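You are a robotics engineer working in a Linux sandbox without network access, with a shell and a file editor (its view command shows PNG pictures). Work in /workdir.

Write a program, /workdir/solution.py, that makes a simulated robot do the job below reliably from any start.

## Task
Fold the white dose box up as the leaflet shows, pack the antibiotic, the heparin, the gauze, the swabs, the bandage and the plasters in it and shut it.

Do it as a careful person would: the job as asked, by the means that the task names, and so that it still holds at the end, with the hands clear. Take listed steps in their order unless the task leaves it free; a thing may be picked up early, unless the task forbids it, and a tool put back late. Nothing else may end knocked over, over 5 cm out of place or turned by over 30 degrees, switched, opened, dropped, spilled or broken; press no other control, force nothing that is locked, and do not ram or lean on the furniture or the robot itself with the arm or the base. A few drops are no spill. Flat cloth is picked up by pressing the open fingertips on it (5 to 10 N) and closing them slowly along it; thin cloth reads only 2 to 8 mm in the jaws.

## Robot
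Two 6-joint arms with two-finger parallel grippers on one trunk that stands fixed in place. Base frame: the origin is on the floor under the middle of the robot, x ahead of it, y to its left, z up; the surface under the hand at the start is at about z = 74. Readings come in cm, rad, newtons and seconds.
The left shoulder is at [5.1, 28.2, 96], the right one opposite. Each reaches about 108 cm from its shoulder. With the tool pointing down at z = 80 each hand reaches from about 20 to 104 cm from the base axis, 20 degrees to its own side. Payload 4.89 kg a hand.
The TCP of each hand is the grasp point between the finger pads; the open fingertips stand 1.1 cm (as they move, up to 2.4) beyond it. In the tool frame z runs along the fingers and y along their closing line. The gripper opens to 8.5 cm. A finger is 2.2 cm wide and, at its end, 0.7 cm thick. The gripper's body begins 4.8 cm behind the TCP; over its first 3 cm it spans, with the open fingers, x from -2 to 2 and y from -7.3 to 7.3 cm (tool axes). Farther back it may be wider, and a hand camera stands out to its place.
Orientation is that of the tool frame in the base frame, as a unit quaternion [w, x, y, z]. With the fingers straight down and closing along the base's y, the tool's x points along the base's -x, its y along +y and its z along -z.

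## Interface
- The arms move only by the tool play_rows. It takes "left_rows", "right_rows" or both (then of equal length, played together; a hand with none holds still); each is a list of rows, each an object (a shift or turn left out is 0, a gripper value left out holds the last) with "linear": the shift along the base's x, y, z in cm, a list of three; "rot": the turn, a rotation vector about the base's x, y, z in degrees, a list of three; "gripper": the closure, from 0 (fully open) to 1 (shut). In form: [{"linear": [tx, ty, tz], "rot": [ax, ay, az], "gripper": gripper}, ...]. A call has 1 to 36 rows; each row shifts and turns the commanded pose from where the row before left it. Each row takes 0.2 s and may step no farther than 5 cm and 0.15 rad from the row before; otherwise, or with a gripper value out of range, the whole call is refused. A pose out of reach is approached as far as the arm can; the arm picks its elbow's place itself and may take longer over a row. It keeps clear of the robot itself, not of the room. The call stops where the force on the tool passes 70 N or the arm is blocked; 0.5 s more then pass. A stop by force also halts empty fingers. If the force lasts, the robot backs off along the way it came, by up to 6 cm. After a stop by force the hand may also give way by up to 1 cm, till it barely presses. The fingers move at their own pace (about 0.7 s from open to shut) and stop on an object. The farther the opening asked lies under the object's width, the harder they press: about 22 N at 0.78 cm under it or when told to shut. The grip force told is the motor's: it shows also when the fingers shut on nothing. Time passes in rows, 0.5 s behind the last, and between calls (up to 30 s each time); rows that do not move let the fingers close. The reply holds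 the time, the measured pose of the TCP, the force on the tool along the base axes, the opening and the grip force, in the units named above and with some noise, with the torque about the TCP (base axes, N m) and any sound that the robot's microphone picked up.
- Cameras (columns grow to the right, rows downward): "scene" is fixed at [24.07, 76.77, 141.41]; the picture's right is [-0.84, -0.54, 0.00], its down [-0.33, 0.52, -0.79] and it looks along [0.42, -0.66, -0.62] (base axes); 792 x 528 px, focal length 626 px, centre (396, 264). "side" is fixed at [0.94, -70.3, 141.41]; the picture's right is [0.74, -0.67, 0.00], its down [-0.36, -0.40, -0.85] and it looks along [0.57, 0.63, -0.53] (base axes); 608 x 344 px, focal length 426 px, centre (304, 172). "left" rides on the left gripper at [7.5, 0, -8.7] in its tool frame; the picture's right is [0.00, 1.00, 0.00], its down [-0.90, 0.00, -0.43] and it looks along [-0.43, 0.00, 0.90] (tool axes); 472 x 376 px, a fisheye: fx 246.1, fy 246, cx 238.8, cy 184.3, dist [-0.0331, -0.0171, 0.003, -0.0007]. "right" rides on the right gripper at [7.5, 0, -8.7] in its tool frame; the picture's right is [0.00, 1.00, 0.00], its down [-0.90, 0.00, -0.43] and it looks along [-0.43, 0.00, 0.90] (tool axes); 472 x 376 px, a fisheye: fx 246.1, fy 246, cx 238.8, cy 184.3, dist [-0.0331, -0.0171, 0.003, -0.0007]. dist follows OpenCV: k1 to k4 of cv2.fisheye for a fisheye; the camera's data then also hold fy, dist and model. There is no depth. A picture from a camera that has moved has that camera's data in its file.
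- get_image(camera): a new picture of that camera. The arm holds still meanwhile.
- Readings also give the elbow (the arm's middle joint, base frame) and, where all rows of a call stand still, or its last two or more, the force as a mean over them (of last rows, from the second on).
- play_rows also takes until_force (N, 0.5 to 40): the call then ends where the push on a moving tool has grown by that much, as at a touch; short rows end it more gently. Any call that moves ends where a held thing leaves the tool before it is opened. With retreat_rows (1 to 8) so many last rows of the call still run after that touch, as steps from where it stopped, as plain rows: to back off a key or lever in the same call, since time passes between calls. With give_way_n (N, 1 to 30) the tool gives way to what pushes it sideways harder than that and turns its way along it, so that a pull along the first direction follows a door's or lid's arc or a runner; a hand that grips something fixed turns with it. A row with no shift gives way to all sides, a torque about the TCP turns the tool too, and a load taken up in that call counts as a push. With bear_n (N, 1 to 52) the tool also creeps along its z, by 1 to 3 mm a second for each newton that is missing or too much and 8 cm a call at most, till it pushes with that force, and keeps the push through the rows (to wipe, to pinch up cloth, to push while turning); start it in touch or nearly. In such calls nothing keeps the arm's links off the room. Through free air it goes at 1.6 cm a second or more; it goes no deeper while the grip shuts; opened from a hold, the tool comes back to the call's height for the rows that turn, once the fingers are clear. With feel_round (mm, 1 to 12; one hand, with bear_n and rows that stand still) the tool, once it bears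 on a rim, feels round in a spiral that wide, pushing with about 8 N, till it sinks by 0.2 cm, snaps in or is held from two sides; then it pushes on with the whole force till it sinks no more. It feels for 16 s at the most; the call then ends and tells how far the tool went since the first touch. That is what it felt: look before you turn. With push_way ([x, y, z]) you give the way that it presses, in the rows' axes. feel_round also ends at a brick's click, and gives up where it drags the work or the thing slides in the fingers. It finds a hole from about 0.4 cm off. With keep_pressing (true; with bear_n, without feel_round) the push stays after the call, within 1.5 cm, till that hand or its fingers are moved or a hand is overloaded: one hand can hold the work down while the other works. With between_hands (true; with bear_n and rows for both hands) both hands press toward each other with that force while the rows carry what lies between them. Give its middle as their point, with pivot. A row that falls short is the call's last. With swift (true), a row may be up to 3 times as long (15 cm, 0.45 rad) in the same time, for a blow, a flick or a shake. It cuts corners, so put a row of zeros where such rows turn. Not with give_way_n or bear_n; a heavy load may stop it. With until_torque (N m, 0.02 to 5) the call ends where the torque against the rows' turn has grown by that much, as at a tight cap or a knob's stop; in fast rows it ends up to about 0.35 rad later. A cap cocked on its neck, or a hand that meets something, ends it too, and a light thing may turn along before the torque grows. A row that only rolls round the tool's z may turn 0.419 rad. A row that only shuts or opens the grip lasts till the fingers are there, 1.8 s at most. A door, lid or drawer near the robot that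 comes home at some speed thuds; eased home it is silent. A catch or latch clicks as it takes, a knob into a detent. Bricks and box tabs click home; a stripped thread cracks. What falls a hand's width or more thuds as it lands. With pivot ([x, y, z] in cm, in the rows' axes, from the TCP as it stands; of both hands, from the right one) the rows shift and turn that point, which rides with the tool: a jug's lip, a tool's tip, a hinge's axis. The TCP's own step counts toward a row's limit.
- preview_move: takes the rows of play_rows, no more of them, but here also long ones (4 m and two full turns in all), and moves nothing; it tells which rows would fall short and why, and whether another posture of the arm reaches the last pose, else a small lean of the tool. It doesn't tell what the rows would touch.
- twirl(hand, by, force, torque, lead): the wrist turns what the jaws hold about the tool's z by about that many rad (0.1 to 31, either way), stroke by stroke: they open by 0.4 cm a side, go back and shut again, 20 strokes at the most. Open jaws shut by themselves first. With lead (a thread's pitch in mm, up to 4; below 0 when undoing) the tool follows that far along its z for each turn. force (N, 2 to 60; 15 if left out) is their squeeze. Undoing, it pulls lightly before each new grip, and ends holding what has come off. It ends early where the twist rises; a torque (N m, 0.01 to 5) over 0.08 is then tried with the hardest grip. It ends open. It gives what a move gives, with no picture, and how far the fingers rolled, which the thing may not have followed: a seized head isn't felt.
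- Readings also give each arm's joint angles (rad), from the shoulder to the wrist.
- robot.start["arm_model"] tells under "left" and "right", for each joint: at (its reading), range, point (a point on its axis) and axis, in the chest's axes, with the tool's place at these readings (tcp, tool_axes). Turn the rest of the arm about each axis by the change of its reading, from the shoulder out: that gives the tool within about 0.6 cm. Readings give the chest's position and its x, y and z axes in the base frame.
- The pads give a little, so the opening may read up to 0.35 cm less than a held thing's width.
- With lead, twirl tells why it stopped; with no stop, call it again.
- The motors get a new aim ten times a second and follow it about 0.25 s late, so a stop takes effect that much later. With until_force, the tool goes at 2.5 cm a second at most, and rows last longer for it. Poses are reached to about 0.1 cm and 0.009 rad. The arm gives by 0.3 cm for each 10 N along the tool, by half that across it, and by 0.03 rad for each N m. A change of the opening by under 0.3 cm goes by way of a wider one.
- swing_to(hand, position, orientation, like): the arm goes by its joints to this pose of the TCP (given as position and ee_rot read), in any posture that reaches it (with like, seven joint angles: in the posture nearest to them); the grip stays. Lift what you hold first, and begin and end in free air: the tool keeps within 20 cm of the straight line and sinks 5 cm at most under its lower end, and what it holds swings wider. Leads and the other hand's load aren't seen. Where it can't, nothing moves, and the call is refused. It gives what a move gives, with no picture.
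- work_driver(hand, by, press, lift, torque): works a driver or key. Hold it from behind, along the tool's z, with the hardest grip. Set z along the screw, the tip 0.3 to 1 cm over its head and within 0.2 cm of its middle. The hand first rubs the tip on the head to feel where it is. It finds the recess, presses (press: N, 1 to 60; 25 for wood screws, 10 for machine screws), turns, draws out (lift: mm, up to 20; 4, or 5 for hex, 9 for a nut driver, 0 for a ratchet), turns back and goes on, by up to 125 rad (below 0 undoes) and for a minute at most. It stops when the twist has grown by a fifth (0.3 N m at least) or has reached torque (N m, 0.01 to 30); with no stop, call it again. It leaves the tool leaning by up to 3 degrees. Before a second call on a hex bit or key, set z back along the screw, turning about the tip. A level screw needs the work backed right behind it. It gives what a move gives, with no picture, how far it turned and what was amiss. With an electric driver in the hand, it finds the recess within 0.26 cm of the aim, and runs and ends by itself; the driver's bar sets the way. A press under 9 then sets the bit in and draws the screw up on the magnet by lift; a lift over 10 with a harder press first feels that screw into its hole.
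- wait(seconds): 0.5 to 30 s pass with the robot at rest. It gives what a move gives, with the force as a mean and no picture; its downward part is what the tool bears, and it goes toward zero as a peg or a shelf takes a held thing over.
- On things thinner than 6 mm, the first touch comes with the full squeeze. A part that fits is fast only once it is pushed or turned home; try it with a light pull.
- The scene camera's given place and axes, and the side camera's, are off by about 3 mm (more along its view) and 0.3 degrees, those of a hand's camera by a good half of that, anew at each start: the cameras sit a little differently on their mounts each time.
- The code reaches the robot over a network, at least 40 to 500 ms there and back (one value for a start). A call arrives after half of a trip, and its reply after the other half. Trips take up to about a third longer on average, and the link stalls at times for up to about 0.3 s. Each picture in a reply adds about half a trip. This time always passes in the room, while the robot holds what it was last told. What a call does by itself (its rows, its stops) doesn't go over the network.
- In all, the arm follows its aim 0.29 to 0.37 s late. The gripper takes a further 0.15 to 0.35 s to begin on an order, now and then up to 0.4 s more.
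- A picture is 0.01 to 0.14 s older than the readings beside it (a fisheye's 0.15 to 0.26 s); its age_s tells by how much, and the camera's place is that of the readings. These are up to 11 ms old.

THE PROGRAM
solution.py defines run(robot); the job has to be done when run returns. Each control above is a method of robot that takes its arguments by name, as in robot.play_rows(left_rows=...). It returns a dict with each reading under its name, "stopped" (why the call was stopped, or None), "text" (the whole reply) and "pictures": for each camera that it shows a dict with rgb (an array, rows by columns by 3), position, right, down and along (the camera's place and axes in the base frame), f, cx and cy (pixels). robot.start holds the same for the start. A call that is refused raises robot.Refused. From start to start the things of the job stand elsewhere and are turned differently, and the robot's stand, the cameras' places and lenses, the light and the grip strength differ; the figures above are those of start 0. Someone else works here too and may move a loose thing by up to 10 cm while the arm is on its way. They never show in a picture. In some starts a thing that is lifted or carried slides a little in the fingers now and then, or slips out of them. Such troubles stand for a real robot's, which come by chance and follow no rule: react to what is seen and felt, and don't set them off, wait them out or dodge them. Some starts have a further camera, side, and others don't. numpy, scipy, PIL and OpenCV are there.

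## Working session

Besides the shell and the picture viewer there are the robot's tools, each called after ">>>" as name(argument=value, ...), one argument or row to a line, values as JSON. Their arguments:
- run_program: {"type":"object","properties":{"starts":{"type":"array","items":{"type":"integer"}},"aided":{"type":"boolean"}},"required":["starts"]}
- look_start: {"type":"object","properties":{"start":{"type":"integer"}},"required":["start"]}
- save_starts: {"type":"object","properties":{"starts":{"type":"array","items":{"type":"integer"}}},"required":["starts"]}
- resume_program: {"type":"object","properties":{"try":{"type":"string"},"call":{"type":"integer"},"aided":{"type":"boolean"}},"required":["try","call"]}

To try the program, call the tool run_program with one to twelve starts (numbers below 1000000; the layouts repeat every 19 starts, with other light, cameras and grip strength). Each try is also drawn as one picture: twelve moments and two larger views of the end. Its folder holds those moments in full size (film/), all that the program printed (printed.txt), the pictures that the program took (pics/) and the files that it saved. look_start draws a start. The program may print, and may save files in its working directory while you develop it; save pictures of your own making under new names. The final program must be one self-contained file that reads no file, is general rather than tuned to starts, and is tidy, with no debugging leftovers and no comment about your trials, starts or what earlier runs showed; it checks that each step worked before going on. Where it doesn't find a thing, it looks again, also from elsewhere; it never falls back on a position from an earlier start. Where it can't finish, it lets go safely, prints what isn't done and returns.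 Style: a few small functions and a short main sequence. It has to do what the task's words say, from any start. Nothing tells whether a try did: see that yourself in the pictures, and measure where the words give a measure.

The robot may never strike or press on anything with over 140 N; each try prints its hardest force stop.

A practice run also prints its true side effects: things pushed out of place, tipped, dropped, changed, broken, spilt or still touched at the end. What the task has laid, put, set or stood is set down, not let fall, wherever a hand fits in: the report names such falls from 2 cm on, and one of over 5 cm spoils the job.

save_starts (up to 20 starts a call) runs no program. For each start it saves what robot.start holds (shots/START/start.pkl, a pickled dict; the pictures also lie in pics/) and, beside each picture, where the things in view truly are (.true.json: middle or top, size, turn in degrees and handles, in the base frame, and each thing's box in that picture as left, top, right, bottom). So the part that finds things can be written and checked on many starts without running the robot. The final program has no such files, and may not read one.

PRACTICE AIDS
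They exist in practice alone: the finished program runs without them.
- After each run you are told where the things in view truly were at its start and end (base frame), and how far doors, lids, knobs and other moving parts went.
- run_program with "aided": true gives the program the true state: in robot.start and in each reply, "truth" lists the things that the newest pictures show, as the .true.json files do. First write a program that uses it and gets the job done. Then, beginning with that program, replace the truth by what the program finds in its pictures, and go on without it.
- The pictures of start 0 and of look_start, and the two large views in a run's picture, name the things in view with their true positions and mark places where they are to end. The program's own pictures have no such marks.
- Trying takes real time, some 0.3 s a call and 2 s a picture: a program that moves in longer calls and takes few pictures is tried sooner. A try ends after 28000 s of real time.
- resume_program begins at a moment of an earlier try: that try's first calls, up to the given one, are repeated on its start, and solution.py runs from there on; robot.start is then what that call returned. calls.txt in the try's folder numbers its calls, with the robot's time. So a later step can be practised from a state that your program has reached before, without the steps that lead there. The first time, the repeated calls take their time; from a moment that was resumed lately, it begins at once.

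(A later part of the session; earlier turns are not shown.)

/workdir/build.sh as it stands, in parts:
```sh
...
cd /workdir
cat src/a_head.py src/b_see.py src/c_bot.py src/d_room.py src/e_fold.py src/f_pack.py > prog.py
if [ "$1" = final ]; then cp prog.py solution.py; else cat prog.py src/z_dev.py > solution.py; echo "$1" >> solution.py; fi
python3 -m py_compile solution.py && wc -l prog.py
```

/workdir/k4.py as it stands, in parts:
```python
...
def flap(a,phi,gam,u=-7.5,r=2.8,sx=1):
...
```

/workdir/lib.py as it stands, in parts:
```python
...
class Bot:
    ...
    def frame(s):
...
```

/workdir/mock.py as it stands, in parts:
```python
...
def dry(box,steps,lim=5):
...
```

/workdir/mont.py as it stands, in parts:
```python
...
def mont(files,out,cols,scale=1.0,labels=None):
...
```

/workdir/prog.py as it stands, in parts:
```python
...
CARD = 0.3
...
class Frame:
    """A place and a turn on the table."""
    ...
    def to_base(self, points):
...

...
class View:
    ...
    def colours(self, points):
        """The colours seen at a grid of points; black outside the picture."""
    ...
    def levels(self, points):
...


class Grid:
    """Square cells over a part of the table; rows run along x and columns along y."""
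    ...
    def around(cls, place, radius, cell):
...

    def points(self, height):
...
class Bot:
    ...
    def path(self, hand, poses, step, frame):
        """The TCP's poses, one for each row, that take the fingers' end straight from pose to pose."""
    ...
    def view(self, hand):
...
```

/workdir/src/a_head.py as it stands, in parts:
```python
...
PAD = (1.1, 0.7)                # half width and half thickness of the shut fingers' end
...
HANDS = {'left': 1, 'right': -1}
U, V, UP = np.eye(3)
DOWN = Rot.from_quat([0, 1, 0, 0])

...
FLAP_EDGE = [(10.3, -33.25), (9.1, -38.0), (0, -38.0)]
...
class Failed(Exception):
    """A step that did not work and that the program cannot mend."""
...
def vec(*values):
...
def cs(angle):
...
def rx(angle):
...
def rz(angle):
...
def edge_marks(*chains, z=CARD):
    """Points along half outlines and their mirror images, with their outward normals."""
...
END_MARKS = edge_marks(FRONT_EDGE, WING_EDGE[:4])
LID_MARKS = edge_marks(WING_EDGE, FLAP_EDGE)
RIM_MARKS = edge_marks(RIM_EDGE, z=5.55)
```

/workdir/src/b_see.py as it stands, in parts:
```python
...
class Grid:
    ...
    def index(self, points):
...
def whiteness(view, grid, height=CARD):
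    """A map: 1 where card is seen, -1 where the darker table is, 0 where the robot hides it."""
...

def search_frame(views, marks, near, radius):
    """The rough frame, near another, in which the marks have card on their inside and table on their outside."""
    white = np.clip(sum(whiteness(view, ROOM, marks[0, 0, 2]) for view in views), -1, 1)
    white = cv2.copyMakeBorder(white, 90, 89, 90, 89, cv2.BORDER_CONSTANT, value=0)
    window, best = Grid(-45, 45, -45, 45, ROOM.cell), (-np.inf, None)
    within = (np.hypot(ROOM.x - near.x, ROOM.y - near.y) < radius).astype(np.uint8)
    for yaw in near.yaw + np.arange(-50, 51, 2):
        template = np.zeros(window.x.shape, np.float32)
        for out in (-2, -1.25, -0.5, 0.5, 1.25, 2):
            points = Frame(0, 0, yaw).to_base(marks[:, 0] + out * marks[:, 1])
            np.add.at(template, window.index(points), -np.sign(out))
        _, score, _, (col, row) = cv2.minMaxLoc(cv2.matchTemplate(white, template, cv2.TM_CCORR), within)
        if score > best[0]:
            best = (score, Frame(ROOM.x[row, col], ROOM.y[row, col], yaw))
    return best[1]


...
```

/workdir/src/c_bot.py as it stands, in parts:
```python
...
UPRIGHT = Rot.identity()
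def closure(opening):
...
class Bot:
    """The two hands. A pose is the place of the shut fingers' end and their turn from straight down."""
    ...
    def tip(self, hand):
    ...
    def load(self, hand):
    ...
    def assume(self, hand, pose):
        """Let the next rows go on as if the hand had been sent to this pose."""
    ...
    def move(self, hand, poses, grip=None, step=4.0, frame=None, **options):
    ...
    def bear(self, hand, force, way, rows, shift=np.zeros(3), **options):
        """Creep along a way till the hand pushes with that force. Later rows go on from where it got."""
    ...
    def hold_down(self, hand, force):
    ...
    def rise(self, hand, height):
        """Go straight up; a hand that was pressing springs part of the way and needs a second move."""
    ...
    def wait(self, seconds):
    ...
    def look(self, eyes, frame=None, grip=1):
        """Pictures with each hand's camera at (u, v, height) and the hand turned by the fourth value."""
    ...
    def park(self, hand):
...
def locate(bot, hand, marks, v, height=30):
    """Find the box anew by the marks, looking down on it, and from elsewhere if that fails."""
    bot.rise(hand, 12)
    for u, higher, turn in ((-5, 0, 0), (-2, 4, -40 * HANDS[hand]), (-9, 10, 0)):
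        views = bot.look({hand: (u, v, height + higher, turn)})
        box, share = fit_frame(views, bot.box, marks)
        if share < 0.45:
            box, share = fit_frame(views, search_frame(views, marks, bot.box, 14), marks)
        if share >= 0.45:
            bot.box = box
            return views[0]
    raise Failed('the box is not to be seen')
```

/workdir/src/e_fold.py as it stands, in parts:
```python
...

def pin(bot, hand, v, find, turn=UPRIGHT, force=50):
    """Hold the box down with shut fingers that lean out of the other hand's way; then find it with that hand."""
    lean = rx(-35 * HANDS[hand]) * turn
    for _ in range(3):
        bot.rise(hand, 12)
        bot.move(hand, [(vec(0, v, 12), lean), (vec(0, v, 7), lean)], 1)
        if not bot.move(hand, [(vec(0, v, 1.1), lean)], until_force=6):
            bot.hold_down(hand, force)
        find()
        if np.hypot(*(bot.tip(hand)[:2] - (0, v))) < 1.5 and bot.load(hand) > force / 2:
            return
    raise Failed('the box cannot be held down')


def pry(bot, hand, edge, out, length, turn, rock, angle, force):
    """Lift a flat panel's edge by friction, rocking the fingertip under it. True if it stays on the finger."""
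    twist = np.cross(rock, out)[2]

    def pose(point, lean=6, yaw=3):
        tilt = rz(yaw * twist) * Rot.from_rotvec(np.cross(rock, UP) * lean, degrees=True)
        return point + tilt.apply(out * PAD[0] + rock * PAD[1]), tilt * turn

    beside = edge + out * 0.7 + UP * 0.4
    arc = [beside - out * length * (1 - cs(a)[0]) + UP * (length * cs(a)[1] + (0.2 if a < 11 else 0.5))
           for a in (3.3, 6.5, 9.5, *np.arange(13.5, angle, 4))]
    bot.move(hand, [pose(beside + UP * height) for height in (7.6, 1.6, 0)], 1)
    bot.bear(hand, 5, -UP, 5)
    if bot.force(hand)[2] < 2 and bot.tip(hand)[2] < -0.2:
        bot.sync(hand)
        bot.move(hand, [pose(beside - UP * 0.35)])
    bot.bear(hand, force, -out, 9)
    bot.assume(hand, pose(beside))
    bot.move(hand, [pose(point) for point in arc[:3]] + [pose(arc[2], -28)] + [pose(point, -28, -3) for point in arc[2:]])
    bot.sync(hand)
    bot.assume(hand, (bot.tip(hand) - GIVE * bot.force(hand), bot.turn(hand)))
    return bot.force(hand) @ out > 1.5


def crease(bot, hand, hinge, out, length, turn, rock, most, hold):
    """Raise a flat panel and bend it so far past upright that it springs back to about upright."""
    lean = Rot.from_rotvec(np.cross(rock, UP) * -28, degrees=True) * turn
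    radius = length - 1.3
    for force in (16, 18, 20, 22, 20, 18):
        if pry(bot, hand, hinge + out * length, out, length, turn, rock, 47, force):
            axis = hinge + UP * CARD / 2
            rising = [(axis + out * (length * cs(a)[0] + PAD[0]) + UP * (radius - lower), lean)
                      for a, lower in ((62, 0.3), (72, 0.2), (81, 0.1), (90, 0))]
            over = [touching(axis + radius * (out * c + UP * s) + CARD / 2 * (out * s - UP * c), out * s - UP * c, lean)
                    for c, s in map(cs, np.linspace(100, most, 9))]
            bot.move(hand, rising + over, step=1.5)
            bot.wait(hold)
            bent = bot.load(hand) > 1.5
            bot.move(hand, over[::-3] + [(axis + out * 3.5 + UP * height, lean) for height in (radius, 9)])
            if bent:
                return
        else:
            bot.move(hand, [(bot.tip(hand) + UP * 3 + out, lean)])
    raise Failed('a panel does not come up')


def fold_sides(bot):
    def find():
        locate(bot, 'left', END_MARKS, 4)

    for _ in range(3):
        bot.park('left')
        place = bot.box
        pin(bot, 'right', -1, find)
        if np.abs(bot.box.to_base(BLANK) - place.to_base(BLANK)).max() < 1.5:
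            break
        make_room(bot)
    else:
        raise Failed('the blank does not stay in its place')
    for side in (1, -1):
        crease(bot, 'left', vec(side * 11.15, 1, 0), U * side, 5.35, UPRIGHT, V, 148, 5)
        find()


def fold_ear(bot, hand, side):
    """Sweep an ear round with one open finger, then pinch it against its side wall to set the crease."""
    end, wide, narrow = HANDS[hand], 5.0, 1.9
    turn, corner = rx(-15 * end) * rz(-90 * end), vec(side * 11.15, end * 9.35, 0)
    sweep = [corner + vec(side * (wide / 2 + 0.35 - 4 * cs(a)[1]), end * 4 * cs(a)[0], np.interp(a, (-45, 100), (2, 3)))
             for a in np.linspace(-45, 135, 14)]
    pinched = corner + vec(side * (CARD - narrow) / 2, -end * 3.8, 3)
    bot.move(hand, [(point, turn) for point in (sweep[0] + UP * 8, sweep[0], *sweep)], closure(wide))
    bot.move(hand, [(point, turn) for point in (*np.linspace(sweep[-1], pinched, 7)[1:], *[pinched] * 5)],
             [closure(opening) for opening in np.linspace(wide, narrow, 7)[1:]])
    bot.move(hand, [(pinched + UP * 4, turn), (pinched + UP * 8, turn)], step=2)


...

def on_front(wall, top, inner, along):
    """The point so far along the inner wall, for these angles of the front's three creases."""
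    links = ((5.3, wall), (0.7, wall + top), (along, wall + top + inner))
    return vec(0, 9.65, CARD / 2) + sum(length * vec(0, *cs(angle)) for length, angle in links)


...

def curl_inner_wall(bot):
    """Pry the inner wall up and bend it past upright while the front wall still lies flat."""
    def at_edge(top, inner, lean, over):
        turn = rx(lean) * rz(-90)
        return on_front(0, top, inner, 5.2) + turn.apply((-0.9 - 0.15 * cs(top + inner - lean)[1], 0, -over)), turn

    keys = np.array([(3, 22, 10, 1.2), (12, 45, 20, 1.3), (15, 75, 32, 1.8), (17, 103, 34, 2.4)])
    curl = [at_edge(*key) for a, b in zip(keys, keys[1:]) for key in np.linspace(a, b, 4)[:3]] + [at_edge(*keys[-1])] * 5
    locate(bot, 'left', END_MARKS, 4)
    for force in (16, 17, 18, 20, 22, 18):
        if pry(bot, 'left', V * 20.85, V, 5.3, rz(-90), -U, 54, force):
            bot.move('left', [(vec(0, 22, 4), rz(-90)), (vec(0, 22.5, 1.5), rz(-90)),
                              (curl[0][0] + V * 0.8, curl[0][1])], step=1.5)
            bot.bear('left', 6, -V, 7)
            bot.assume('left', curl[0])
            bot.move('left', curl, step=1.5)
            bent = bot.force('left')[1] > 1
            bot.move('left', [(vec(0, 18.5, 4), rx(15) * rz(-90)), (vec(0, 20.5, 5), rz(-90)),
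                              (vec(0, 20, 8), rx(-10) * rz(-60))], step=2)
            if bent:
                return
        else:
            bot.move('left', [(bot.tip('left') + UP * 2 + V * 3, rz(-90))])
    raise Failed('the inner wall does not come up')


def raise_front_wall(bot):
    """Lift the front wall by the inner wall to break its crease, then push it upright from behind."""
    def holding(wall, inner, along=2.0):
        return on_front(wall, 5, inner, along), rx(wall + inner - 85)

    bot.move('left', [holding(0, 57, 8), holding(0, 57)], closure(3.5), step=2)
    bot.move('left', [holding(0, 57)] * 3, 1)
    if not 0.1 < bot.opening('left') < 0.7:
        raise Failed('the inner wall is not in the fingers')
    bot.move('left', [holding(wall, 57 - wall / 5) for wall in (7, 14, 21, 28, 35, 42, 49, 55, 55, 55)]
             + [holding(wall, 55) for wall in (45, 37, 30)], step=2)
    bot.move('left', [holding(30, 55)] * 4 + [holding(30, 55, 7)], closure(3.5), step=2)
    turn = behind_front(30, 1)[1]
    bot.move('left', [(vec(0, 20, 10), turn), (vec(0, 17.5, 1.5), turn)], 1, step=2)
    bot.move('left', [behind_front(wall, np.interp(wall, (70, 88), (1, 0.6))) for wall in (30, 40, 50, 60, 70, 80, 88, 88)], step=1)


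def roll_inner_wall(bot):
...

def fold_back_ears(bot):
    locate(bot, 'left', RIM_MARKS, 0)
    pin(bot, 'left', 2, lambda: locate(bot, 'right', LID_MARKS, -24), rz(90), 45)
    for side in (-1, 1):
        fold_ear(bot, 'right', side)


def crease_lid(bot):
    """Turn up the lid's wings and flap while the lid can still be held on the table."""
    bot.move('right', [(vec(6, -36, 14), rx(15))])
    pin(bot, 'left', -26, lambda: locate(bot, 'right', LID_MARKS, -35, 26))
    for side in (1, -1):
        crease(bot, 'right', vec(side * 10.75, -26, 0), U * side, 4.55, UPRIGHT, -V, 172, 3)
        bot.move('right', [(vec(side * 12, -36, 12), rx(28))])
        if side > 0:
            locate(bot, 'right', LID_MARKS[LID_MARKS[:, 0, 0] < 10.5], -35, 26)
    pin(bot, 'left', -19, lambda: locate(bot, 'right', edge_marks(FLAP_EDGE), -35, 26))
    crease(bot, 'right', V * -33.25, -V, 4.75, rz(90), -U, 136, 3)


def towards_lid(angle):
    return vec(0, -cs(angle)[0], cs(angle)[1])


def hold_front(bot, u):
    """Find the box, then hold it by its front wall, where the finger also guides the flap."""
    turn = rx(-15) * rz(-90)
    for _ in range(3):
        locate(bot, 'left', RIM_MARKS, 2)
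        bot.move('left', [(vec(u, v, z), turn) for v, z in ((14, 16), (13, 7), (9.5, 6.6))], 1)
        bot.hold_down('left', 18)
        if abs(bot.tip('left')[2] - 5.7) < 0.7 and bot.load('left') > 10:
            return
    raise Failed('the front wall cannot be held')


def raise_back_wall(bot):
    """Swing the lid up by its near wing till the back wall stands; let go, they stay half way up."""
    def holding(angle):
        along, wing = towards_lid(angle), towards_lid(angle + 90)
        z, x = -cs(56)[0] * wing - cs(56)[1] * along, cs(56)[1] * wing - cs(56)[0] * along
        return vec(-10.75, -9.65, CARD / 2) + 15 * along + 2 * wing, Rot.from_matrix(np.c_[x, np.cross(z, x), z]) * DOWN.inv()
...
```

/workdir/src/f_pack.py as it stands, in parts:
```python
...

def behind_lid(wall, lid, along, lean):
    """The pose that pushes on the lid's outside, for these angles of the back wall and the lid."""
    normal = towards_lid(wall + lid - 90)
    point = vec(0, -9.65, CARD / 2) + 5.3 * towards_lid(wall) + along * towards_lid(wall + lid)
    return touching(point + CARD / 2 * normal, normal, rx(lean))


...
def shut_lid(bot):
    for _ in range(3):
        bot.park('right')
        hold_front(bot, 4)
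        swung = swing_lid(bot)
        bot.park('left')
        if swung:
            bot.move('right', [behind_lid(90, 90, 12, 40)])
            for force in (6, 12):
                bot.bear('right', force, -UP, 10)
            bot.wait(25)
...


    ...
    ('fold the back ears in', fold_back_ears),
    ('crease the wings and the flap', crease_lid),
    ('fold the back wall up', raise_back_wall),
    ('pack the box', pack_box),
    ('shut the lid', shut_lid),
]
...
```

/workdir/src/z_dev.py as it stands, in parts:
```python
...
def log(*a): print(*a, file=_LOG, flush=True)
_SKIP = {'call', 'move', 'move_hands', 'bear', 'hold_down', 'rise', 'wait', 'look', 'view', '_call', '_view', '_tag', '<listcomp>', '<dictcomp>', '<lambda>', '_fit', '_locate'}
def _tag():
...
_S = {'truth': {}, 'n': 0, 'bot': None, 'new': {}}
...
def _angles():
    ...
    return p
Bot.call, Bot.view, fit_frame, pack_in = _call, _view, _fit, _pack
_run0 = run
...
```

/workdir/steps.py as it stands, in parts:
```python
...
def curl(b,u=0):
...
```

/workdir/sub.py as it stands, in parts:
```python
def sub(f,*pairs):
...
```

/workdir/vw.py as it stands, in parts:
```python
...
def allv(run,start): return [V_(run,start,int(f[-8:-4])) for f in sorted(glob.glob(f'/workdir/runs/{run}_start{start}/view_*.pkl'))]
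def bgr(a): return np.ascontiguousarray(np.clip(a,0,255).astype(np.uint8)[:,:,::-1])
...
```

```bash
cd /workdir && cat > t10.py <<'E'
from vw import *
import re
def split_of(view,box):
    level=view.levels(Grid.around(box,40,0.5).points(CARD))
    shown = level > 0.4 * np.percentile(level[level > 0], 90)
    s=cv2.threshold(np.clip(level[shown], 0, 255).astype(np.uint8), 0, 1, cv2.THRESH_OTSU)[0]
    return s,np.median(level[shown&(level>s)]),np.median(level[shown&(level<=s)])
ims=[];lab=[]
for run,st in [('046',s) for s in (2,3,4,7,8,10)]+[('045',s) for s in (1,5,6)]+[('044',s) for s in (0,16)]:
    vs=[v for v in allv(run,st) if ('fold_sides' in v.d['caller'] or 'find' in v.d['caller']) and 'locate' in v.d['caller']]
    fr=[v for v in allv(run,st) if 'curl_inner_wall' in v.d['caller']]
    out=[]
    for v in (vs[-1],fr[0]):
        box=Frame(*v.d['true']); s,w,t=split_of(v,box)
        for side in (1,-1):
            P=np.array([[(side*11.6,vv,z) for vv in (11,12,13)] for z in (3.5,4,4.5)])
            out.append('%.2f'%(np.median(v.levels(box.to_base(P)))/w))
        out.append('| split %.2f table %.2f w%3.0f |'%(s/w,t/w,w))
    print(run,st,*out)
    if run=='046': ims+= [bgr(vs[-1].rgb)];lab+=[str(st)]
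mont(ims,'v/a.png',3,0.9,lab)
E
python3 t10.py
```

```text
046 2 0.85 0.71 | split 0.81 table 0.63 w183 | 0.64 0.71 | split 0.82 table 0.63 w174 |
046 3 0.87 0.70 | split 0.82 table 0.64 w206 | 0.66 0.72 | split 0.82 table 0.65 w186 |
046 4 0.96 0.68 | split 0.81 table 0.62 w172 | 0.63 0.74 | split 0.81 table 0.63 w177 |
046 7 0.86 0.65 | split 0.82 table 0.63 w190 | 0.59 0.64 | split 0.81 table 0.63 w184 |
046 8 0.90 0.67 | split 0.79 table 0.61 w186 | 0.62 0.71 | split 0.80 table 0.61 w181 |
046 10 0.94 0.70 | split 0.82 table 0.66 w220 | 0.67 0.75 | split 0.82 table 0.67 w230 |
045 1 0.90 1.02 | split 0.81 table 0.62 w199 | 0.64 0.66 | split 0.80 table 0.62 w197 |
045 5 0.90 1.01 | split 0.82 table 0.64 w165 | 0.63 0.64 | split 0.82 table 0.64 w176 |
045 6 0.90 1.10 | split 0.80 table 0.60 w188 | 0.62 0.71 | split 0.80 table 0.61 w180 |
044 0 0.98 0.00 | split 0.82 table 0.63 w207 | 0.67 0.00 | split 0.82 table 0.64 w198 |
044 16 0.93 0.00 | split 0.81 table 0.62 w155 | 0.58 0.00 | split 0.81 table 0.62 w145 |
```

View /workdir/v/a.png

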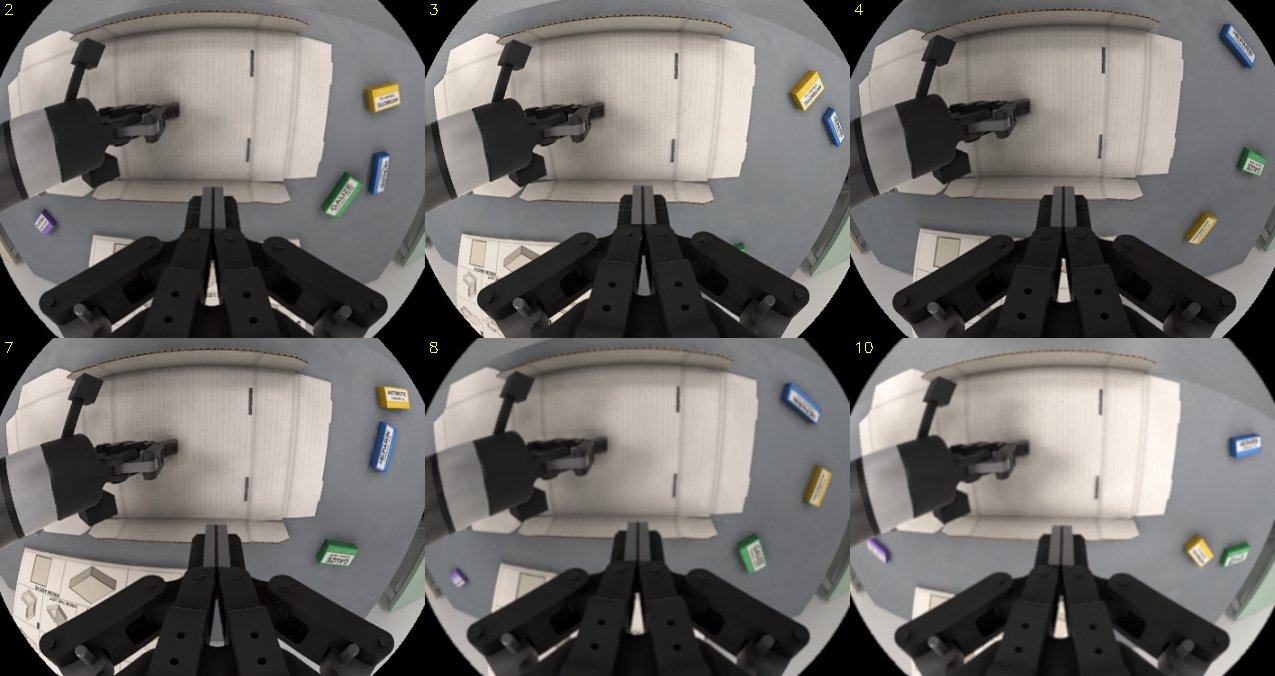

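```bash
cd /workdir && cat > t10.py <<'E'
from vw import *
def wm(v,box,P):
    c=np.median(v.colours(box.to_base(np.array(P,float))).reshape(-1,3),axis=0)+1
    return np.log(c[0]/c[2]),c.mean()
ims=[];lab=[]
for run,st in [('046',s) for s in (2,3,4,7,8,10)]+[('045',s) for s in (1,5,6)]:
    vs=[v for v in allv(run,st) if ('fold_sides' in v.d['caller'] or 'find' in v.d['caller']) and 'locate' in v.d['caller']]
    fr=[v for v in allv(run,st) if 'curl_inner_wall' in v.d['caller']]
    out=[]
    for v in (vs[-1],fr[0]):
        box=Frame(*v.d['true'])
        w0,l0=wm(v,box,[[(u,vv,.3) for u in (-8,-4,0,4,8)] for vv in (11,13,17,19)])
        w1,l1=wm(v,box,[[(u,vv,0) for u in (-8,-4,0,4,8)] for vv in (22,23,24)])
        out.append('card %.2f tab %.2f:'%(w0,w1))
        for side in (1,-1):
            w,l=wm(v,box,[[(side*12.0,vv,z) for vv in (11,12,13)] for z in (3.5,4,4.5)])
            out.append('%.2f/%.2f'%((w-w1)/(w0-w1),l/l0))
        w,l=wm(v,box,[[(-30,vv,0) for vv in (0,5,10)]]); out.append('floor %.2f/%.2f |'%((w-w1)/(w0-w1),l/l0))
    print(run,st,*out)
E
python3 t10.py; python3 - <<'E'
import sys; sys.path.insert(0,'/workdir')
from mont import mont
import cv2,glob
ims=[cv2.imread(f'/workdir/shots/{i}/pics/'+sorted(x.split('/')[-1] for x in glob.glob(f'/workdir/shots/{i}/pics/*left.png'))[0]) for i in range(19)]
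mont(ims,'/workdir/v/a.png',5,0.55,[str(i) for i in range(19)])
E
```

```text
046 2 card 0.09 tab -0.04: 1.17/0.79 1.46/0.66 floor 0.32/0.00 | card 0.09 tab -0.04: 0.08/0.57 0.17/0.63 floor 0.31/0.01 |
046 3 card 0.09 tab -0.03: 1.24/0.83 1.63/0.66 floor 0.24/0.00 | card 0.09 tab -0.03: -0.05/0.60 0.10/0.64 floor 0.23/0.00 |
046 4 card 0.09 tab -0.05: 1.15/0.87 2.04/0.61 floor 0.36/0.01 | card 0.09 tab -0.05: 0.04/0.56 0.25/0.66 floor 0.34/0.00 |
046 7 card 0.08 tab -0.05: 1.09/0.82 1.55/0.64 floor 0.36/0.00 | card 0.08 tab -0.05: 0.08/0.54 0.17/0.58 floor 0.39/0.00 |
046 8 card 0.09 tab -0.05: 1.10/0.85 1.97/0.57 floor 0.36/0.00 | card 0.09 tab -0.04: 0.07/0.58 0.16/0.64 floor 0.32/0.00 |
046 10 card 0.06 tab -0.03: 1.46/0.87 2.24/0.65 floor 0.33/0.00 | card 0.01 tab -0.03: -0.09/0.63 0.99/0.69 floor 0.75/0.00 |
045 1 card 0.08 tab -0.06: 1.10/0.84 0.98/0.93 floor 0.43/0.00 | card 0.08 tab -0.07: 0.07/0.58 0.13/0.59 floor 0.47/0.00 |
045 5 card 0.09 tab -0.05: 1.10/0.81 1.00/0.89 floor 0.34/0.01 | card 0.09 tab -0.05: 0.03/0.56 0.17/0.57 floor 0.33/0.00 |
045 6 card 0.10 tab -0.03: 1.09/0.83 1.03/0.99 floor 0.23/0.00 | card 0.10 tab -0.03: 0.00/0.56 0.09/0.65 floor 0.21/0.00 |
```

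View /workdir/v/a.png

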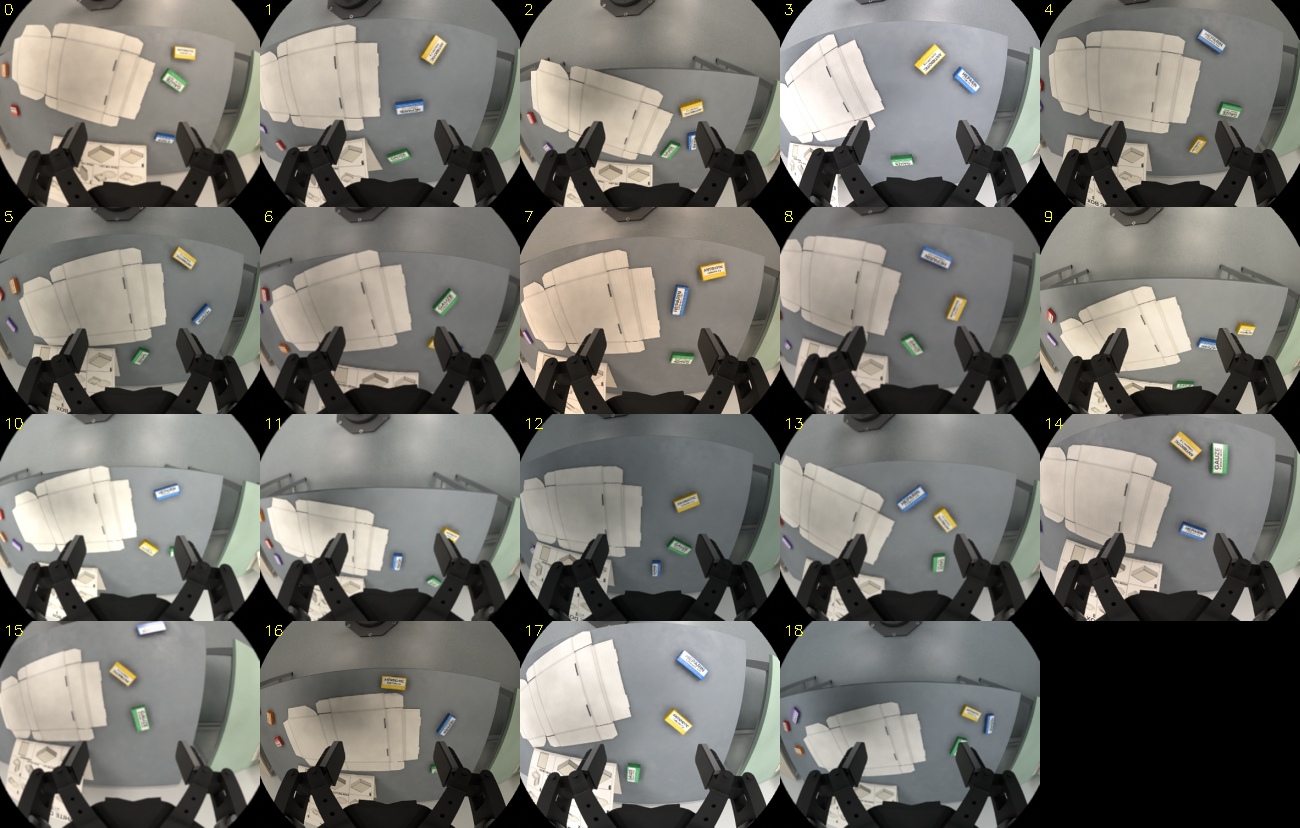

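```bash
cd /workdir && cp -r src src_046
python3 - <<'E'
from sub import sub
sub('b_see.py',('''def search_frame(''','''def table_shows(view, frame, points):
    """Whether the view passes these points and meets no card, which is brighter or, in shade, warmer."""
    grid = Grid.around(frame, 30, 0.5)
    colours, white = view.colours(grid.points(CARD)), whiteness(view, grid)
    card, table = (np.median(colours[white == kind], axis=0) for kind in (1, -1))
    seen = np.median(view.colours(frame.to_base([points]))[0], axis=0)
    return seen[1] < 0.88 * card[1] and seen[0] * table[2] < 1.07 * seen[2] * table[0]


def search_frame('''))
sub('c_bot.py',('((-5, 0, 0), (-2, 4,','((-1.5, 0, 0), (-2, 4,'))
s=open('src/e_fold.py').read()
def between(a,b): 
    i=s.index(a); return s[i:s.index(b,i)]
sub('e_fold.py',
(between('def pin(','def pry('),'''def towards_lid(angle):
    return vec(0, -cs(angle)[0], cs(angle)[1])


def pin(bot, hand, v, find, turn=UPRIGHT, force=50):
    """Hold the box down with shut fingers that lean out of the other hand's way; then find it with that hand."""
    lean, way = rx(-35 * HANDS[hand]) * turn, [vec(0, v, 12), vec(0, v, 7)]
    if v < BACK[1]:
        way = [BACK + (BACK[1] - v) * towards_lid(angle) + UP for angle in (90, 65, 45, 25)]
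    for _ in range(3):
        bot.rise(hand, 12)
        bot.move(hand, [(point, lean) for point in way], 1)
        if not bot.move(hand, [(vec(0, v, 1.1), lean)], until_force=6):
            bot.hold_down(hand, force)
        find()
        if np.hypot(*(bot.tip(hand)[:2] - (0, v))) < 1.5 and bot.load(hand) > force / 2:
            return
    raise Failed('the box cannot be held down')


'''),
('''           for a in (3.3, 6.5, 9.5, *np.arange(13.5, angle, 4))]''','''           for a in (3.3, 6.5, 9.5, *np.arange(13.5, angle, 4))]'''),
(between('    arc = [beside','    bot.move(hand, [pose(beside + UP * height)'),'''    angles = vec(3.3, 6.5, 9.5, *np.arange(13.5, angle, 4)) * min(1, 5.4 / length)
    arc = [beside - out * length * (1 - c) + UP * (length * s + (0.2 if k < 3 else 0.5))
           for k, (c, s) in enumerate(map(cs, angles))]
'''),
('rock, most, hold):','rock, most, look):'),
('''            bot.wait(hold)
            bent = bot.load(hand) > 1.5
''','''            bot.wait(5 if length > 5 else 3)
'''),
('''            if bent:
                return
        else:
            bot.move(hand, [(bot.tip(hand) + UP * 3 + out, lean)])
''','''        else:
            bot.move(hand, [(bot.tip(hand) + UP * 3 + out, lean)])
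        if table_shows(look(), bot.box, [hinge + out * (length - 0.5) + rock * along for along in np.arange(-4, 4, 0.3)]):
            return
'''),
('''    def find():
        locate(bot, 'left', END_MARKS, 4)
''','''    def find():
        return locate(bot, 'left', END_MARKS, 4)
'''),
('''V, 148, 5)
        find()
''','''V, 148, find)
'''),
(between('    bot.move(hand, [(pinched + UP * 4','def on_front('),'''    bot.rise(hand, 11)


def fold_ears(bot, hand, find):
    """Fold in both ears at this hand's end of the box."""
    for side in (-1, 1):
        for _ in range(3):
            fold_ear(bot, hand, side)
            if table_shows(find(), bot.box, [(side * 11.3, HANDS[hand] * v, 3.3) for v in np.arange(11.5, 13.5, 0.1)]):
                break
        else:
            raise Failed('an ear does not stay folded in')


def fold_front_ears(bot):
    def find():
        return locate(bot, 'left', END_MARKS, 4)

    bot.park('left')
    pin(bot, 'right', -5, find, force=45)
    fold_ears(bot, 'left', find)


'''),
('def curl_inner_wall(bot):','def curl_inner_wall(bot, force):'),
(between("    locate(bot, 'left', END_MARKS, 4)\n    for force in (16, 17",'def raise_front_wall'),'''    if not pry(bot, 'left', V * 20.85, V, 5.3, rz(-90), -U, 54, force):
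        bot.move('left', [(bot.tip('left') + UP * 2 + V * 3, rz(-90))])
        return False
    bot.move('left', [(vec(0, 22, 4), rz(-90)), (vec(0, 22.5, 1.5), rz(-90)), (curl[0][0] + V * 0.8, curl[0][1])], step=1.5)
    bot.bear('left', 6, -V, 7)
    bot.assume('left', curl[0])
    bot.move('left', curl, step=1.5)
    bot.move('left', [(vec(0, 18.5, 4), rx(15) * rz(-90)), (vec(0, 20.5, 5), rz(-90)), (vec(0, 20, 8), rx(-10) * rz(-60))], step=2)
    return True


'''),
('''lies flat."""
    def at_edge''','''lies flat. False if it slips off."""
    def at_edge'''),
('''then push it upright from behind."""''','''then push it upright. False if not gripped."""'''),
('''        raise Failed('the inner wall is not in the fingers')
''','''        bot.move('left', [holding(0, 57, 2), holding(0, 57, 8), (vec(0, 21, 9), rz(-90))], closure(3.5), step=2)
        return False
'''),
('''70, 80, 88, 88)], step=1)
''','''70, 80, 88, 88)], step=1)
    return True
'''),
('''    curl_inner_wall(bot)
    raise_front_wall(bot)
''','''    for force in (16, 17, 18, 20, 22, 18):
        if curl_inner_wall(bot, force) and raise_front_wall(bot):
            break
    else:
        raise Failed('the inner wall does not come up')
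'''),
(s[s.index('def fold_back_ears'):],'''def fold_back_ears(bot):
    def find():
        return locate(bot, 'right', LID_MARKS, -24)

    locate(bot, 'left', RIM_MARKS, 0)
    pin(bot, 'left', 2, find, rz(90), 45)
    fold_ears(bot, 'right', find)


def raise_back_wall(bot):
    """Pry the lid up by its flap and swing it over till the back wall stands. Let go, it leans back again."""
    def behind(angle, radius, turn):
        lean = rx(np.interp(angle, (9, 20), (0, 30)))
        return BACK + (radius - np.interp(angle, (9, 40), (0, 2.5))) * towards_lid(angle) - lean.apply(V * PAD[0]), lean * turn

    for force in (10, 12, 14, 16, 12):
        bot.move('right', [(vec(0, -40, 12), rz(90))])
        pry(bot, 'right', V * -38, -V, 20, rz(90), -U, 47, force)
        radius, turn = np.hypot(*(bot.tip('right') + V * PAD[0] - BACK)[1:]), bot.turn('right')
        bot.move('right', [behind(angle, radius, turn) for angle in (12, 15, 18, 21, *range(24, 94, 3))], step=2)
        bot.wait(2)
        bot.move('right', [behind(angle, radius, turn) for angle in range(88, 39, -6)] + [behind(38, radius + 12, turn)], step=2)
        view, = bot.look({'right': (-1.5, -48, 30, 0)})
        if table_shows(view, bot.box, [(u, -35, CARD) for u in np.arange(-6, 6, 0.3)]):
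            return
        locate(bot, 'right', LID_MARKS, -24)
    raise Failed('the back wall does not come up')


def crease_lid(bot):
    """Turn in the lid's wings and flap, with the lid pressed back on the table."""
    def find(marks):
        bot.move('right', [(vec(np.clip(bot.tip('right')[0], -12, 12), -36, 12), rx(28))])
        return locate(bot, 'right', marks, -35, 26)

    pin(bot, 'left', -26, lambda: find(LID_MARKS))
    for side, marks in ((1, LID_MARKS[LID_MARKS[:, 0, 0] < 10.5]), (-1, FLAP_MARKS)):
        crease(bot, 'right', vec(side * 10.75, -26, 0), U * side, 4.55, UPRIGHT, -V, 172, lambda: find(marks))
    bot.move('right', [(vec(6, -48, 18), UPRIGHT)])
    pin(bot, 'left', -19, lambda: find(FLAP_MARKS))
    crease(bot, 'right', V * -33.25, -V, 4.75, rz(90), -U, 136, lambda: bot.look({'right': (-1.5, -38, 26, 0)})[0])
    bot.move('right', [(vec(0, -48, 18), UPRIGHT)])
    bot.move('left', [(BACK + 9.35 * towards_lid(angle) + UP, bot.turn('left')) for angle in (10, 25, 45, 65, 90)], step=1.5)
    bot.park('right')


'''))
sub('f_pack.py',('''def behind_lid(''','''def hold_front(bot):
    """Find the box, then hold it by its front wall, where the finger also guides the flap."""
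    turn = rx(-15) * rz(-90)
    for _ in range(3):
        locate(bot, 'left', RIM_MARKS, 2)
        bot.move('left', [(vec(4, v, z), turn) for v, z in ((14, 16), (13, 7), (9.5, 6.6))], 1)
        bot.hold_down('left', 18)
        if abs(bot.tip('left')[2] - 5.7) < 0.7 and bot.load('left') > 10:
            return
    raise Failed('the front wall cannot be held')


def behind_lid('''),('hold_front(bot, 4)','hold_front(bot)'),('vec(0, -9.65, CARD / 2) + 5.3','BACK + 5.3'),
('''    ('crease the wings and the flap', crease_lid),
    ('fold the back wall up', raise_back_wall),
''','''    ('fold the back wall up', raise_back_wall),
    ('fold the wings and the flap in', crease_lid),
'''))
sub('a_head.py',('RIM_MARKS = ','FLAP_MARKS = edge_marks(FLAP_EDGE)\nRIM_MARKS = '),("DOWN = Rot","BACK = np.array([0, -9.65, CARD / 2])       # on the crease between the floor and the back wall\nDOWN = Rot"))
sub('z_dev.py',("Bot.call, Bot.view, fit_frame, pack_in = ","""_shows0 = table_shows
def table_shows(view, frame, points):
    r = _shows0(view, frame, points)
    grid = Grid.around(frame, 30, 0.5); colours, white = view.colours(grid.points(CARD)), whiteness(view, grid)
    card, table = (np.median(colours[white == kind], axis=0) for kind in (1, -1))
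    seen = np.median(view.colours(frame.to_base([points]))[0], axis=0)
    log(f"   shows #{_S['n']} {_tag()} {r} level {seen[1] / card[1]:.2f} warm {seen[0] * table[2] / seen[2] / table[0]:.3f} {_angles()}")
    return r
Bot.call, Bot.view, fit_frame, pack_in = """),("'_fit', '_locate'}","'_fit', '_locate', 'table_shows'}"))
E
./build.sh "DEV={'first':6,'last':8}"; grep -n "^== crease" runs/046_start4/log.txt; sed -n 155,160p runs/046_start4/calls.txt | cut -c1-150; cat mock.py | head -60
```

```text
1126 prog.py
144:== crease the wings and the flap #157 
155 338.1 s play_rows
156 341.1 s play_rows
157 343.0 s play_rows
158 346.2 s play_rows
159 347.9 s play_rows
160 349.1 s play_rows
"""offline dry run: reach and arm-arm clearance of the fold steps for a given box pose"""
import sys, numpy as np, kin
exec(open('prog.py').read())
class Fake:
    class Refused(Exception): pass
    def __init__(s):
        s.arm={h:kin.Arm(h) for h in HANDS}; s.o={h:0 for h in HANDS}; s.p={};s.R={}; s.rep={}; s.n=0; s.calls=0; s.held=0.27
        for h in HANDS:
            s.p[h]=vec(68,42*HANDS[h],106); s.R[h]=DOWN; kin.put(s.arm[h],(68,42*HANDS[h],0),vec(0,0,29.6),UPRIGHT)
        s.start=s.state()
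    def state(s,stopped=None):
        d={'stopped':stopped,'text':'heard: click, click'}
        for h in HANDS:
            x,y,z,w=s.R[h].as_quat(); d.update({h+'_position':list(s.p[h]),h+'_ee_rot':[w,x,y,z],h+'_force':[0,2,1],h+'_opening':max(s.o[h],s.held),h+'_grasp_force':0})
        return d
    def tag(s):
        f=sys._getframe(2); out=[]
        while f and len(out)<3:
            if f.f_code.co_name not in('call','move','move_hands','bear','hold_down','<lambda>','go','<module>','<listcomp>'): out.append(f'{f.f_code.co_name}:{f.f_lineno}')
            f=f.f_back
        return '<'.join(out)
    def play_rows(s,left_rows=None,right_rows=None,**kw):
        R={h:r for h,r in(('left',left_rows),('right',right_rows)) if r}; tag=s.tag(); s.calls+=1
        n=len(next(iter(R.values()))); assert all(len(r)==n<=36 for r in R.values()); s.n+=n+3
        for k in range(n):
            e=0
            for h,r in R.items():
                row=r[k]; d=vec(*row.get('linear',(0,0,0))); w=vec(*row.get('rot',(0,0,0)))
                assert np.linalg.norm(d)<=5 and np.radians(np.linalg.norm(w))<=0.15,(tag,d,w)
                if kw.get('push_way',[0,0,0])[2]==-0.95 : d=d+vec(0,1.1,-3.6)/n
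                s.p[h]=s.p[h]+d; s.R[h]=Rot.from_rotvec(w,degrees=True)*s.R[h]
                if 'gripper' in row: s.o[h]=8.5*(1-row['gripper'])
                e=max(e,s.arm[h].ik(s.p[h],s.R[h].as_matrix()))
            if e>0.5 and not s.rep.get('first'): s.rep['first']=(0,(99,),(99,)); print('first miss',tag,list(R),{h:(s.p[h].round(),s.arm[h].q.round(2)) for h in R})
            if k%3==2 or k==n-1:
                c=kin.clearance(s.arm['left'].caps(s.o['left']),s.arm['right'].caps(s.o['right']))
                low=min(((P[:,2]-r).min()-74,N[(P[:,2]-r).argmin()]) for h in R for P,r,N in[kin.pts([x for x in s.arm[h].caps(s.o[h]) if x[0] not in('pad','foll')])])
                old=s.rep.get(tag,(0,(99,),(99,))); s.rep[tag]=(max(old[0],e),min(old[1],c),min(old[2],low))
        return s.state('F' if 'until_force' in kw and('set_down' in tag or 'slide' in tag) else None)
    def wait(s,seconds): s.n+=5*seconds; return s.state()
Bot.view=lambda s,h:None
fit_frame=lambda v,f,m:(f,1)
_pry=pry
def pry(*a): _pry(*a); return True
holds=lambda *a:True
lies_in_box=lambda *a:"is_shut" not in str(sys._getframe(2))
edge_offsets=lambda *a:np.zeros(3)
pack_in=lambda v,g,name,s:BOT.packs[name]
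def dry(box,steps,lim=5):
    global BOT
    r=Fake(); bot=BOT=Bot(r); bot.box=Frame(*box)
    bot.packs={n:Frame(*p) for n,p in zip(PACKS,[(50,35,80),(88,40,-85),(70,55,0),(50,-40,85),(88,-45,-85),(65,-58,30)])}
    for st in steps:
        try: st(bot)
        except Failed as e: print('failed',e)
    print(box,'time',r.n*0.2,'calls',r.calls)
    for t,(e,c,l) in r.rep.items():
        if e>0.15 or c[0]<lim or l[0]<1.5: print('  ',t,'REACH %.1f'%e if e>0.15 else '',*c,*(('LOW %.1f'%l[0],l[1]) if l[0]<1.5 else ()))
if __name__=='__main__':
    def cal(bot):
```

```bash
cd /workdir && sed -i 's/^holds=lambda \*a:True/holds=lambda *a:True\ntable_shows=lambda *a:True/' mock.py && sed -n '/^if __name__/,$p' mock.py && cat > m3.py <<'E'
import mock
from mock import *
for box in ((71,7,-2),(62,-1,2),(66,13,3),(55,5,0)):
    dry(box,[fold_back_ears,raise_back_wall,crease_lid])
E
python3 m3.py 2>&1 | cut -c1-170 | head -60
```

```text
if __name__=='__main__':
    def cal(bot):
        for height, turn in ((38, -80), (30, 0), (38, 80)): bot.look({'left': (-3, 9, height, turn), 'right': (-3, -25, height, turn)})
    for box in eval(sys.argv[1]):
        dry(box,[lambda b:[survey(b,e) for e in SURVEYS],cal,lambda b:drag_blank(b,b.box),lambda b:survey(b,SURVEYS[0])]+[s for _,s in STEPS[1:]],float(sys.argv[2]) if len(sys.argv)>2 else 5)
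failed the box cannot be held down
failed the box cannot be held down
(71, 7, -2) time 89.60000000000001 calls 41
failed the box cannot be held down
failed the box cannot be held down
(62, -1, 2) time 89.60000000000001 calls 41
failed the box cannot be held down
failed the box cannot be held down
(66, 13, 3) time 89.4 calls 41
failed the box cannot be held down
failed the box cannot be held down
(55, 5, 0) time 89.4 calls 41
```

```bash
cd /workdir && sed -i "s/^holds=lambda \*a:True/holds=lambda *a:True\nBot.load=lambda s,h:30 if 'pin' in str(sys._getframe(1)) else 12 if 'hold_front' in str(sys._getframe(1)) else 2/" mock.py && python3 m3.py 2>&1 | cut -c1-170 | head -60
```

```text
(71, 7, -2) time 166.8 calls 61
   pry:758<pry:44<crease:776  4.9 cam body
   pry:759<pry:44<crease:776  4.9 cam body
   pry:763<pry:44<crease:776  4.9 cam body
   crease:782<crease_lid:982<dry:56  2.6 cam coup
   crease:784<crease_lid:982<dry:56  3.8 cam coup
(62, -1, 2) time 166.8 calls 61
   pry:758<pry:44<crease:776  4.9 cam body
   pry:759<pry:44<crease:776  4.9 cam body
   pry:763<pry:44<crease:776  4.9 cam body
   crease:782<crease_lid:982<dry:56  2.6 cam coup
   crease:784<crease_lid:982<dry:56  3.8 cam coup
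(66, 13, 3) time 168.60000000000002 calls 63
   pry:758<pry:44<crease:776  4.9 cam body
   pry:759<pry:44<crease:776  4.9 cam body
   pry:763<pry:44<crease:776  4.9 cam body
   crease:782<crease_lid:982<dry:56  2.6 cam coup
   crease:784<crease_lid:982<dry:56  3.8 cam coup
(55, 5, 0) time 166.60000000000002 calls 61
   pry:758<pry:44<crease:776  4.9 cam body
   pry:759<pry:44<crease:776  4.9 cam body
   pry:763<pry:44<crease:776  4.9 cam body
   crease:782<crease_lid:982<dry:56  2.6 cam coup
   crease:784<crease_lid:982<dry:56  3.8 cam coup
```

>>> resume_program(
  try="046_start4",
  call=157,
  aided=true,
)

```text
start 4: the program ran to its end; ended at 537 s after 81 calls; force stops 0; side effects: none; picture: runs/047_start4/film.png
truly, at the start (base frame, cm): white dose box middle [70.7, 14.8, 74.1], turned 171.0 degrees; antibiotic middle [94.3, 38.4, 75.1], turned 157.0 degrees; white dose box inside top [70.7, 14.6, 74.3], turned 171.0 degrees; heparin middle [57.8, 39.6, 75.0], turned 60.0 degrees; gauze middle [79.2, 48.3, 75.0], turned -103.0 degrees; swabs middle [66.9, -32.9, 75.1], turned -126.0 degrees; bandage middle [52.5, -35.7, 75.2], turned -101.0 degrees; plasters middle [78.6, -41.7, 74.9], turned 116.0 degrees; white dose box right front ear middle [59.1, 29.1, 74.1], turned to -0.0 degrees (shut 90.0, open 0.0); white dose box front wall middle [72.8, 26.9, 74.1], turned to -0.0 degrees (shut 90.0, open 0.0); white dose box wall top middle [73.2, 29.9, 74.1], turned to -0.0 degrees (shut 90.0, open 0.0); white dose box inner wall middle [73.7, 32.8, 74.1], turned to -0.0 degrees (shut 90.0, open 0.0); white dose box right lid wing middle [54.1, -7.3, 74.1], turned to 0.0 degrees (shut 90.0, open 0.0); white dose box right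 side middle [57.1, 17.0, 74.1], turned to 0.0 degrees (shut 90.0, open 0.0); white dose box lid flap middle [65.0, -20.2, 74.1], turned to 0.0 degrees (shut 90.0, open 0.0); white dose box lid middle [66.8, -9.0, 74.1], turned to 0.0 degrees (shut 90.0, open 0.0)
truly, at the end (base frame, cm): white dose box middle [70.8, 7.1, 74.1], turned -180.0 degrees; antibiotic middle [94.3, 38.4, 75.1], turned 157.0 degrees; white dose box inside top [70.8, 6.9, 74.3], turned -180.0 degrees; heparin middle [57.8, 39.6, 75.0], turned 60.0 degrees; gauze middle [79.2, 48.3, 75.0], turned -103.0 degrees; swabs middle [66.9, -41.6, 75.1], turned -126.0 degrees; bandage middle [52.5, -35.7, 75.2], turned -101.0 degrees; plasters middle [78.6, -41.7, 74.9], turned 116.0 degrees; white dose box lid flap middle [70.9, -26.2, 84.4], turned to 1.3 degrees (shut 90.0, open 0.0); white dose box lid middle [70.9, -16.0, 79.6], turned to 7.3 degrees (shut 90.0, open 0.0); white dose box right lid wing middle [60.4, -15.4, 81.6], turned to 98.0 degrees (shut 90.0, open 0.0); white dose box left lid wing middle [81.2, -15.4, 81.6], turned to 99.4 degrees (shut 90.0, open 0.0); white dose box back wall middle [70.8, -5.1, 75.0], turned to 17.5 degrees (shut 90.0, open 0.0); white dose box right back ear middle [62.6, -2.3, 76.8], turned to 88.8 degrees (shut 90.0, open 0.0); white dose box left back ear middle [79.0, -2.3, 76.8], turned to 88.6 degrees (shut 90.0, open 0.0); white dose box right side middle [59.7, 7.1, 76.8], turned to 89.7 degrees (shut 90.0, open 0.0)
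truly, parts that move: white dose box right front ear turns from 90 (shut) to 0 (open) degrees: -0 at the start, -11.9 to 162 on the way, 89.6 at the end; white dose box front wall turns from 90 (shut) to 0 (open) degrees: -0 at the start, -0.1 to 90.6 on the way, 89.6 at the end; white dose box wall top turns from 90 (shut) to 0 (open) degrees: -0 at the start, -0 to 80.2 on the way, 76.6 at the end; white dose box inner wall turns from 90 (shut) to 0 (open) degrees: -0 at the start, -0 to 123.7 on the way, 102.5 at the end; white dose box right lid wing turns from 90 (shut) to 0 (open) degrees: 0 at the start, 0 to 170 on the way, 98 at the end; white dose box right side turns from 90 (shut) to 0 (open) degrees: 0 at the start, 0 to 140.4 on the way, 89.7 at the end; white dose box lid flap turns from 90 (shut) to 0 (open) degrees: 0 at the start, 0 to 2.3 on the way, 1.3 at the end; white dose box lid turns from 90 (shut) to 0 (open) degrees: 0 at the start, -0.4 to 14.3 on the way, 7.3 at the end
solution.py:1194: RuntimeWarning: invalid value encountered in scalar divide
  log(f"   shows #{_S['n']} {_tag()} {r} level {seen[1] / card[1]:.2f} warm {seen[0] * table[2] / seen[2] / table[0]:.3f} {_angles()}")
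Stopped: a panel does not come up. Not done: fold the wings and the flap in.
```

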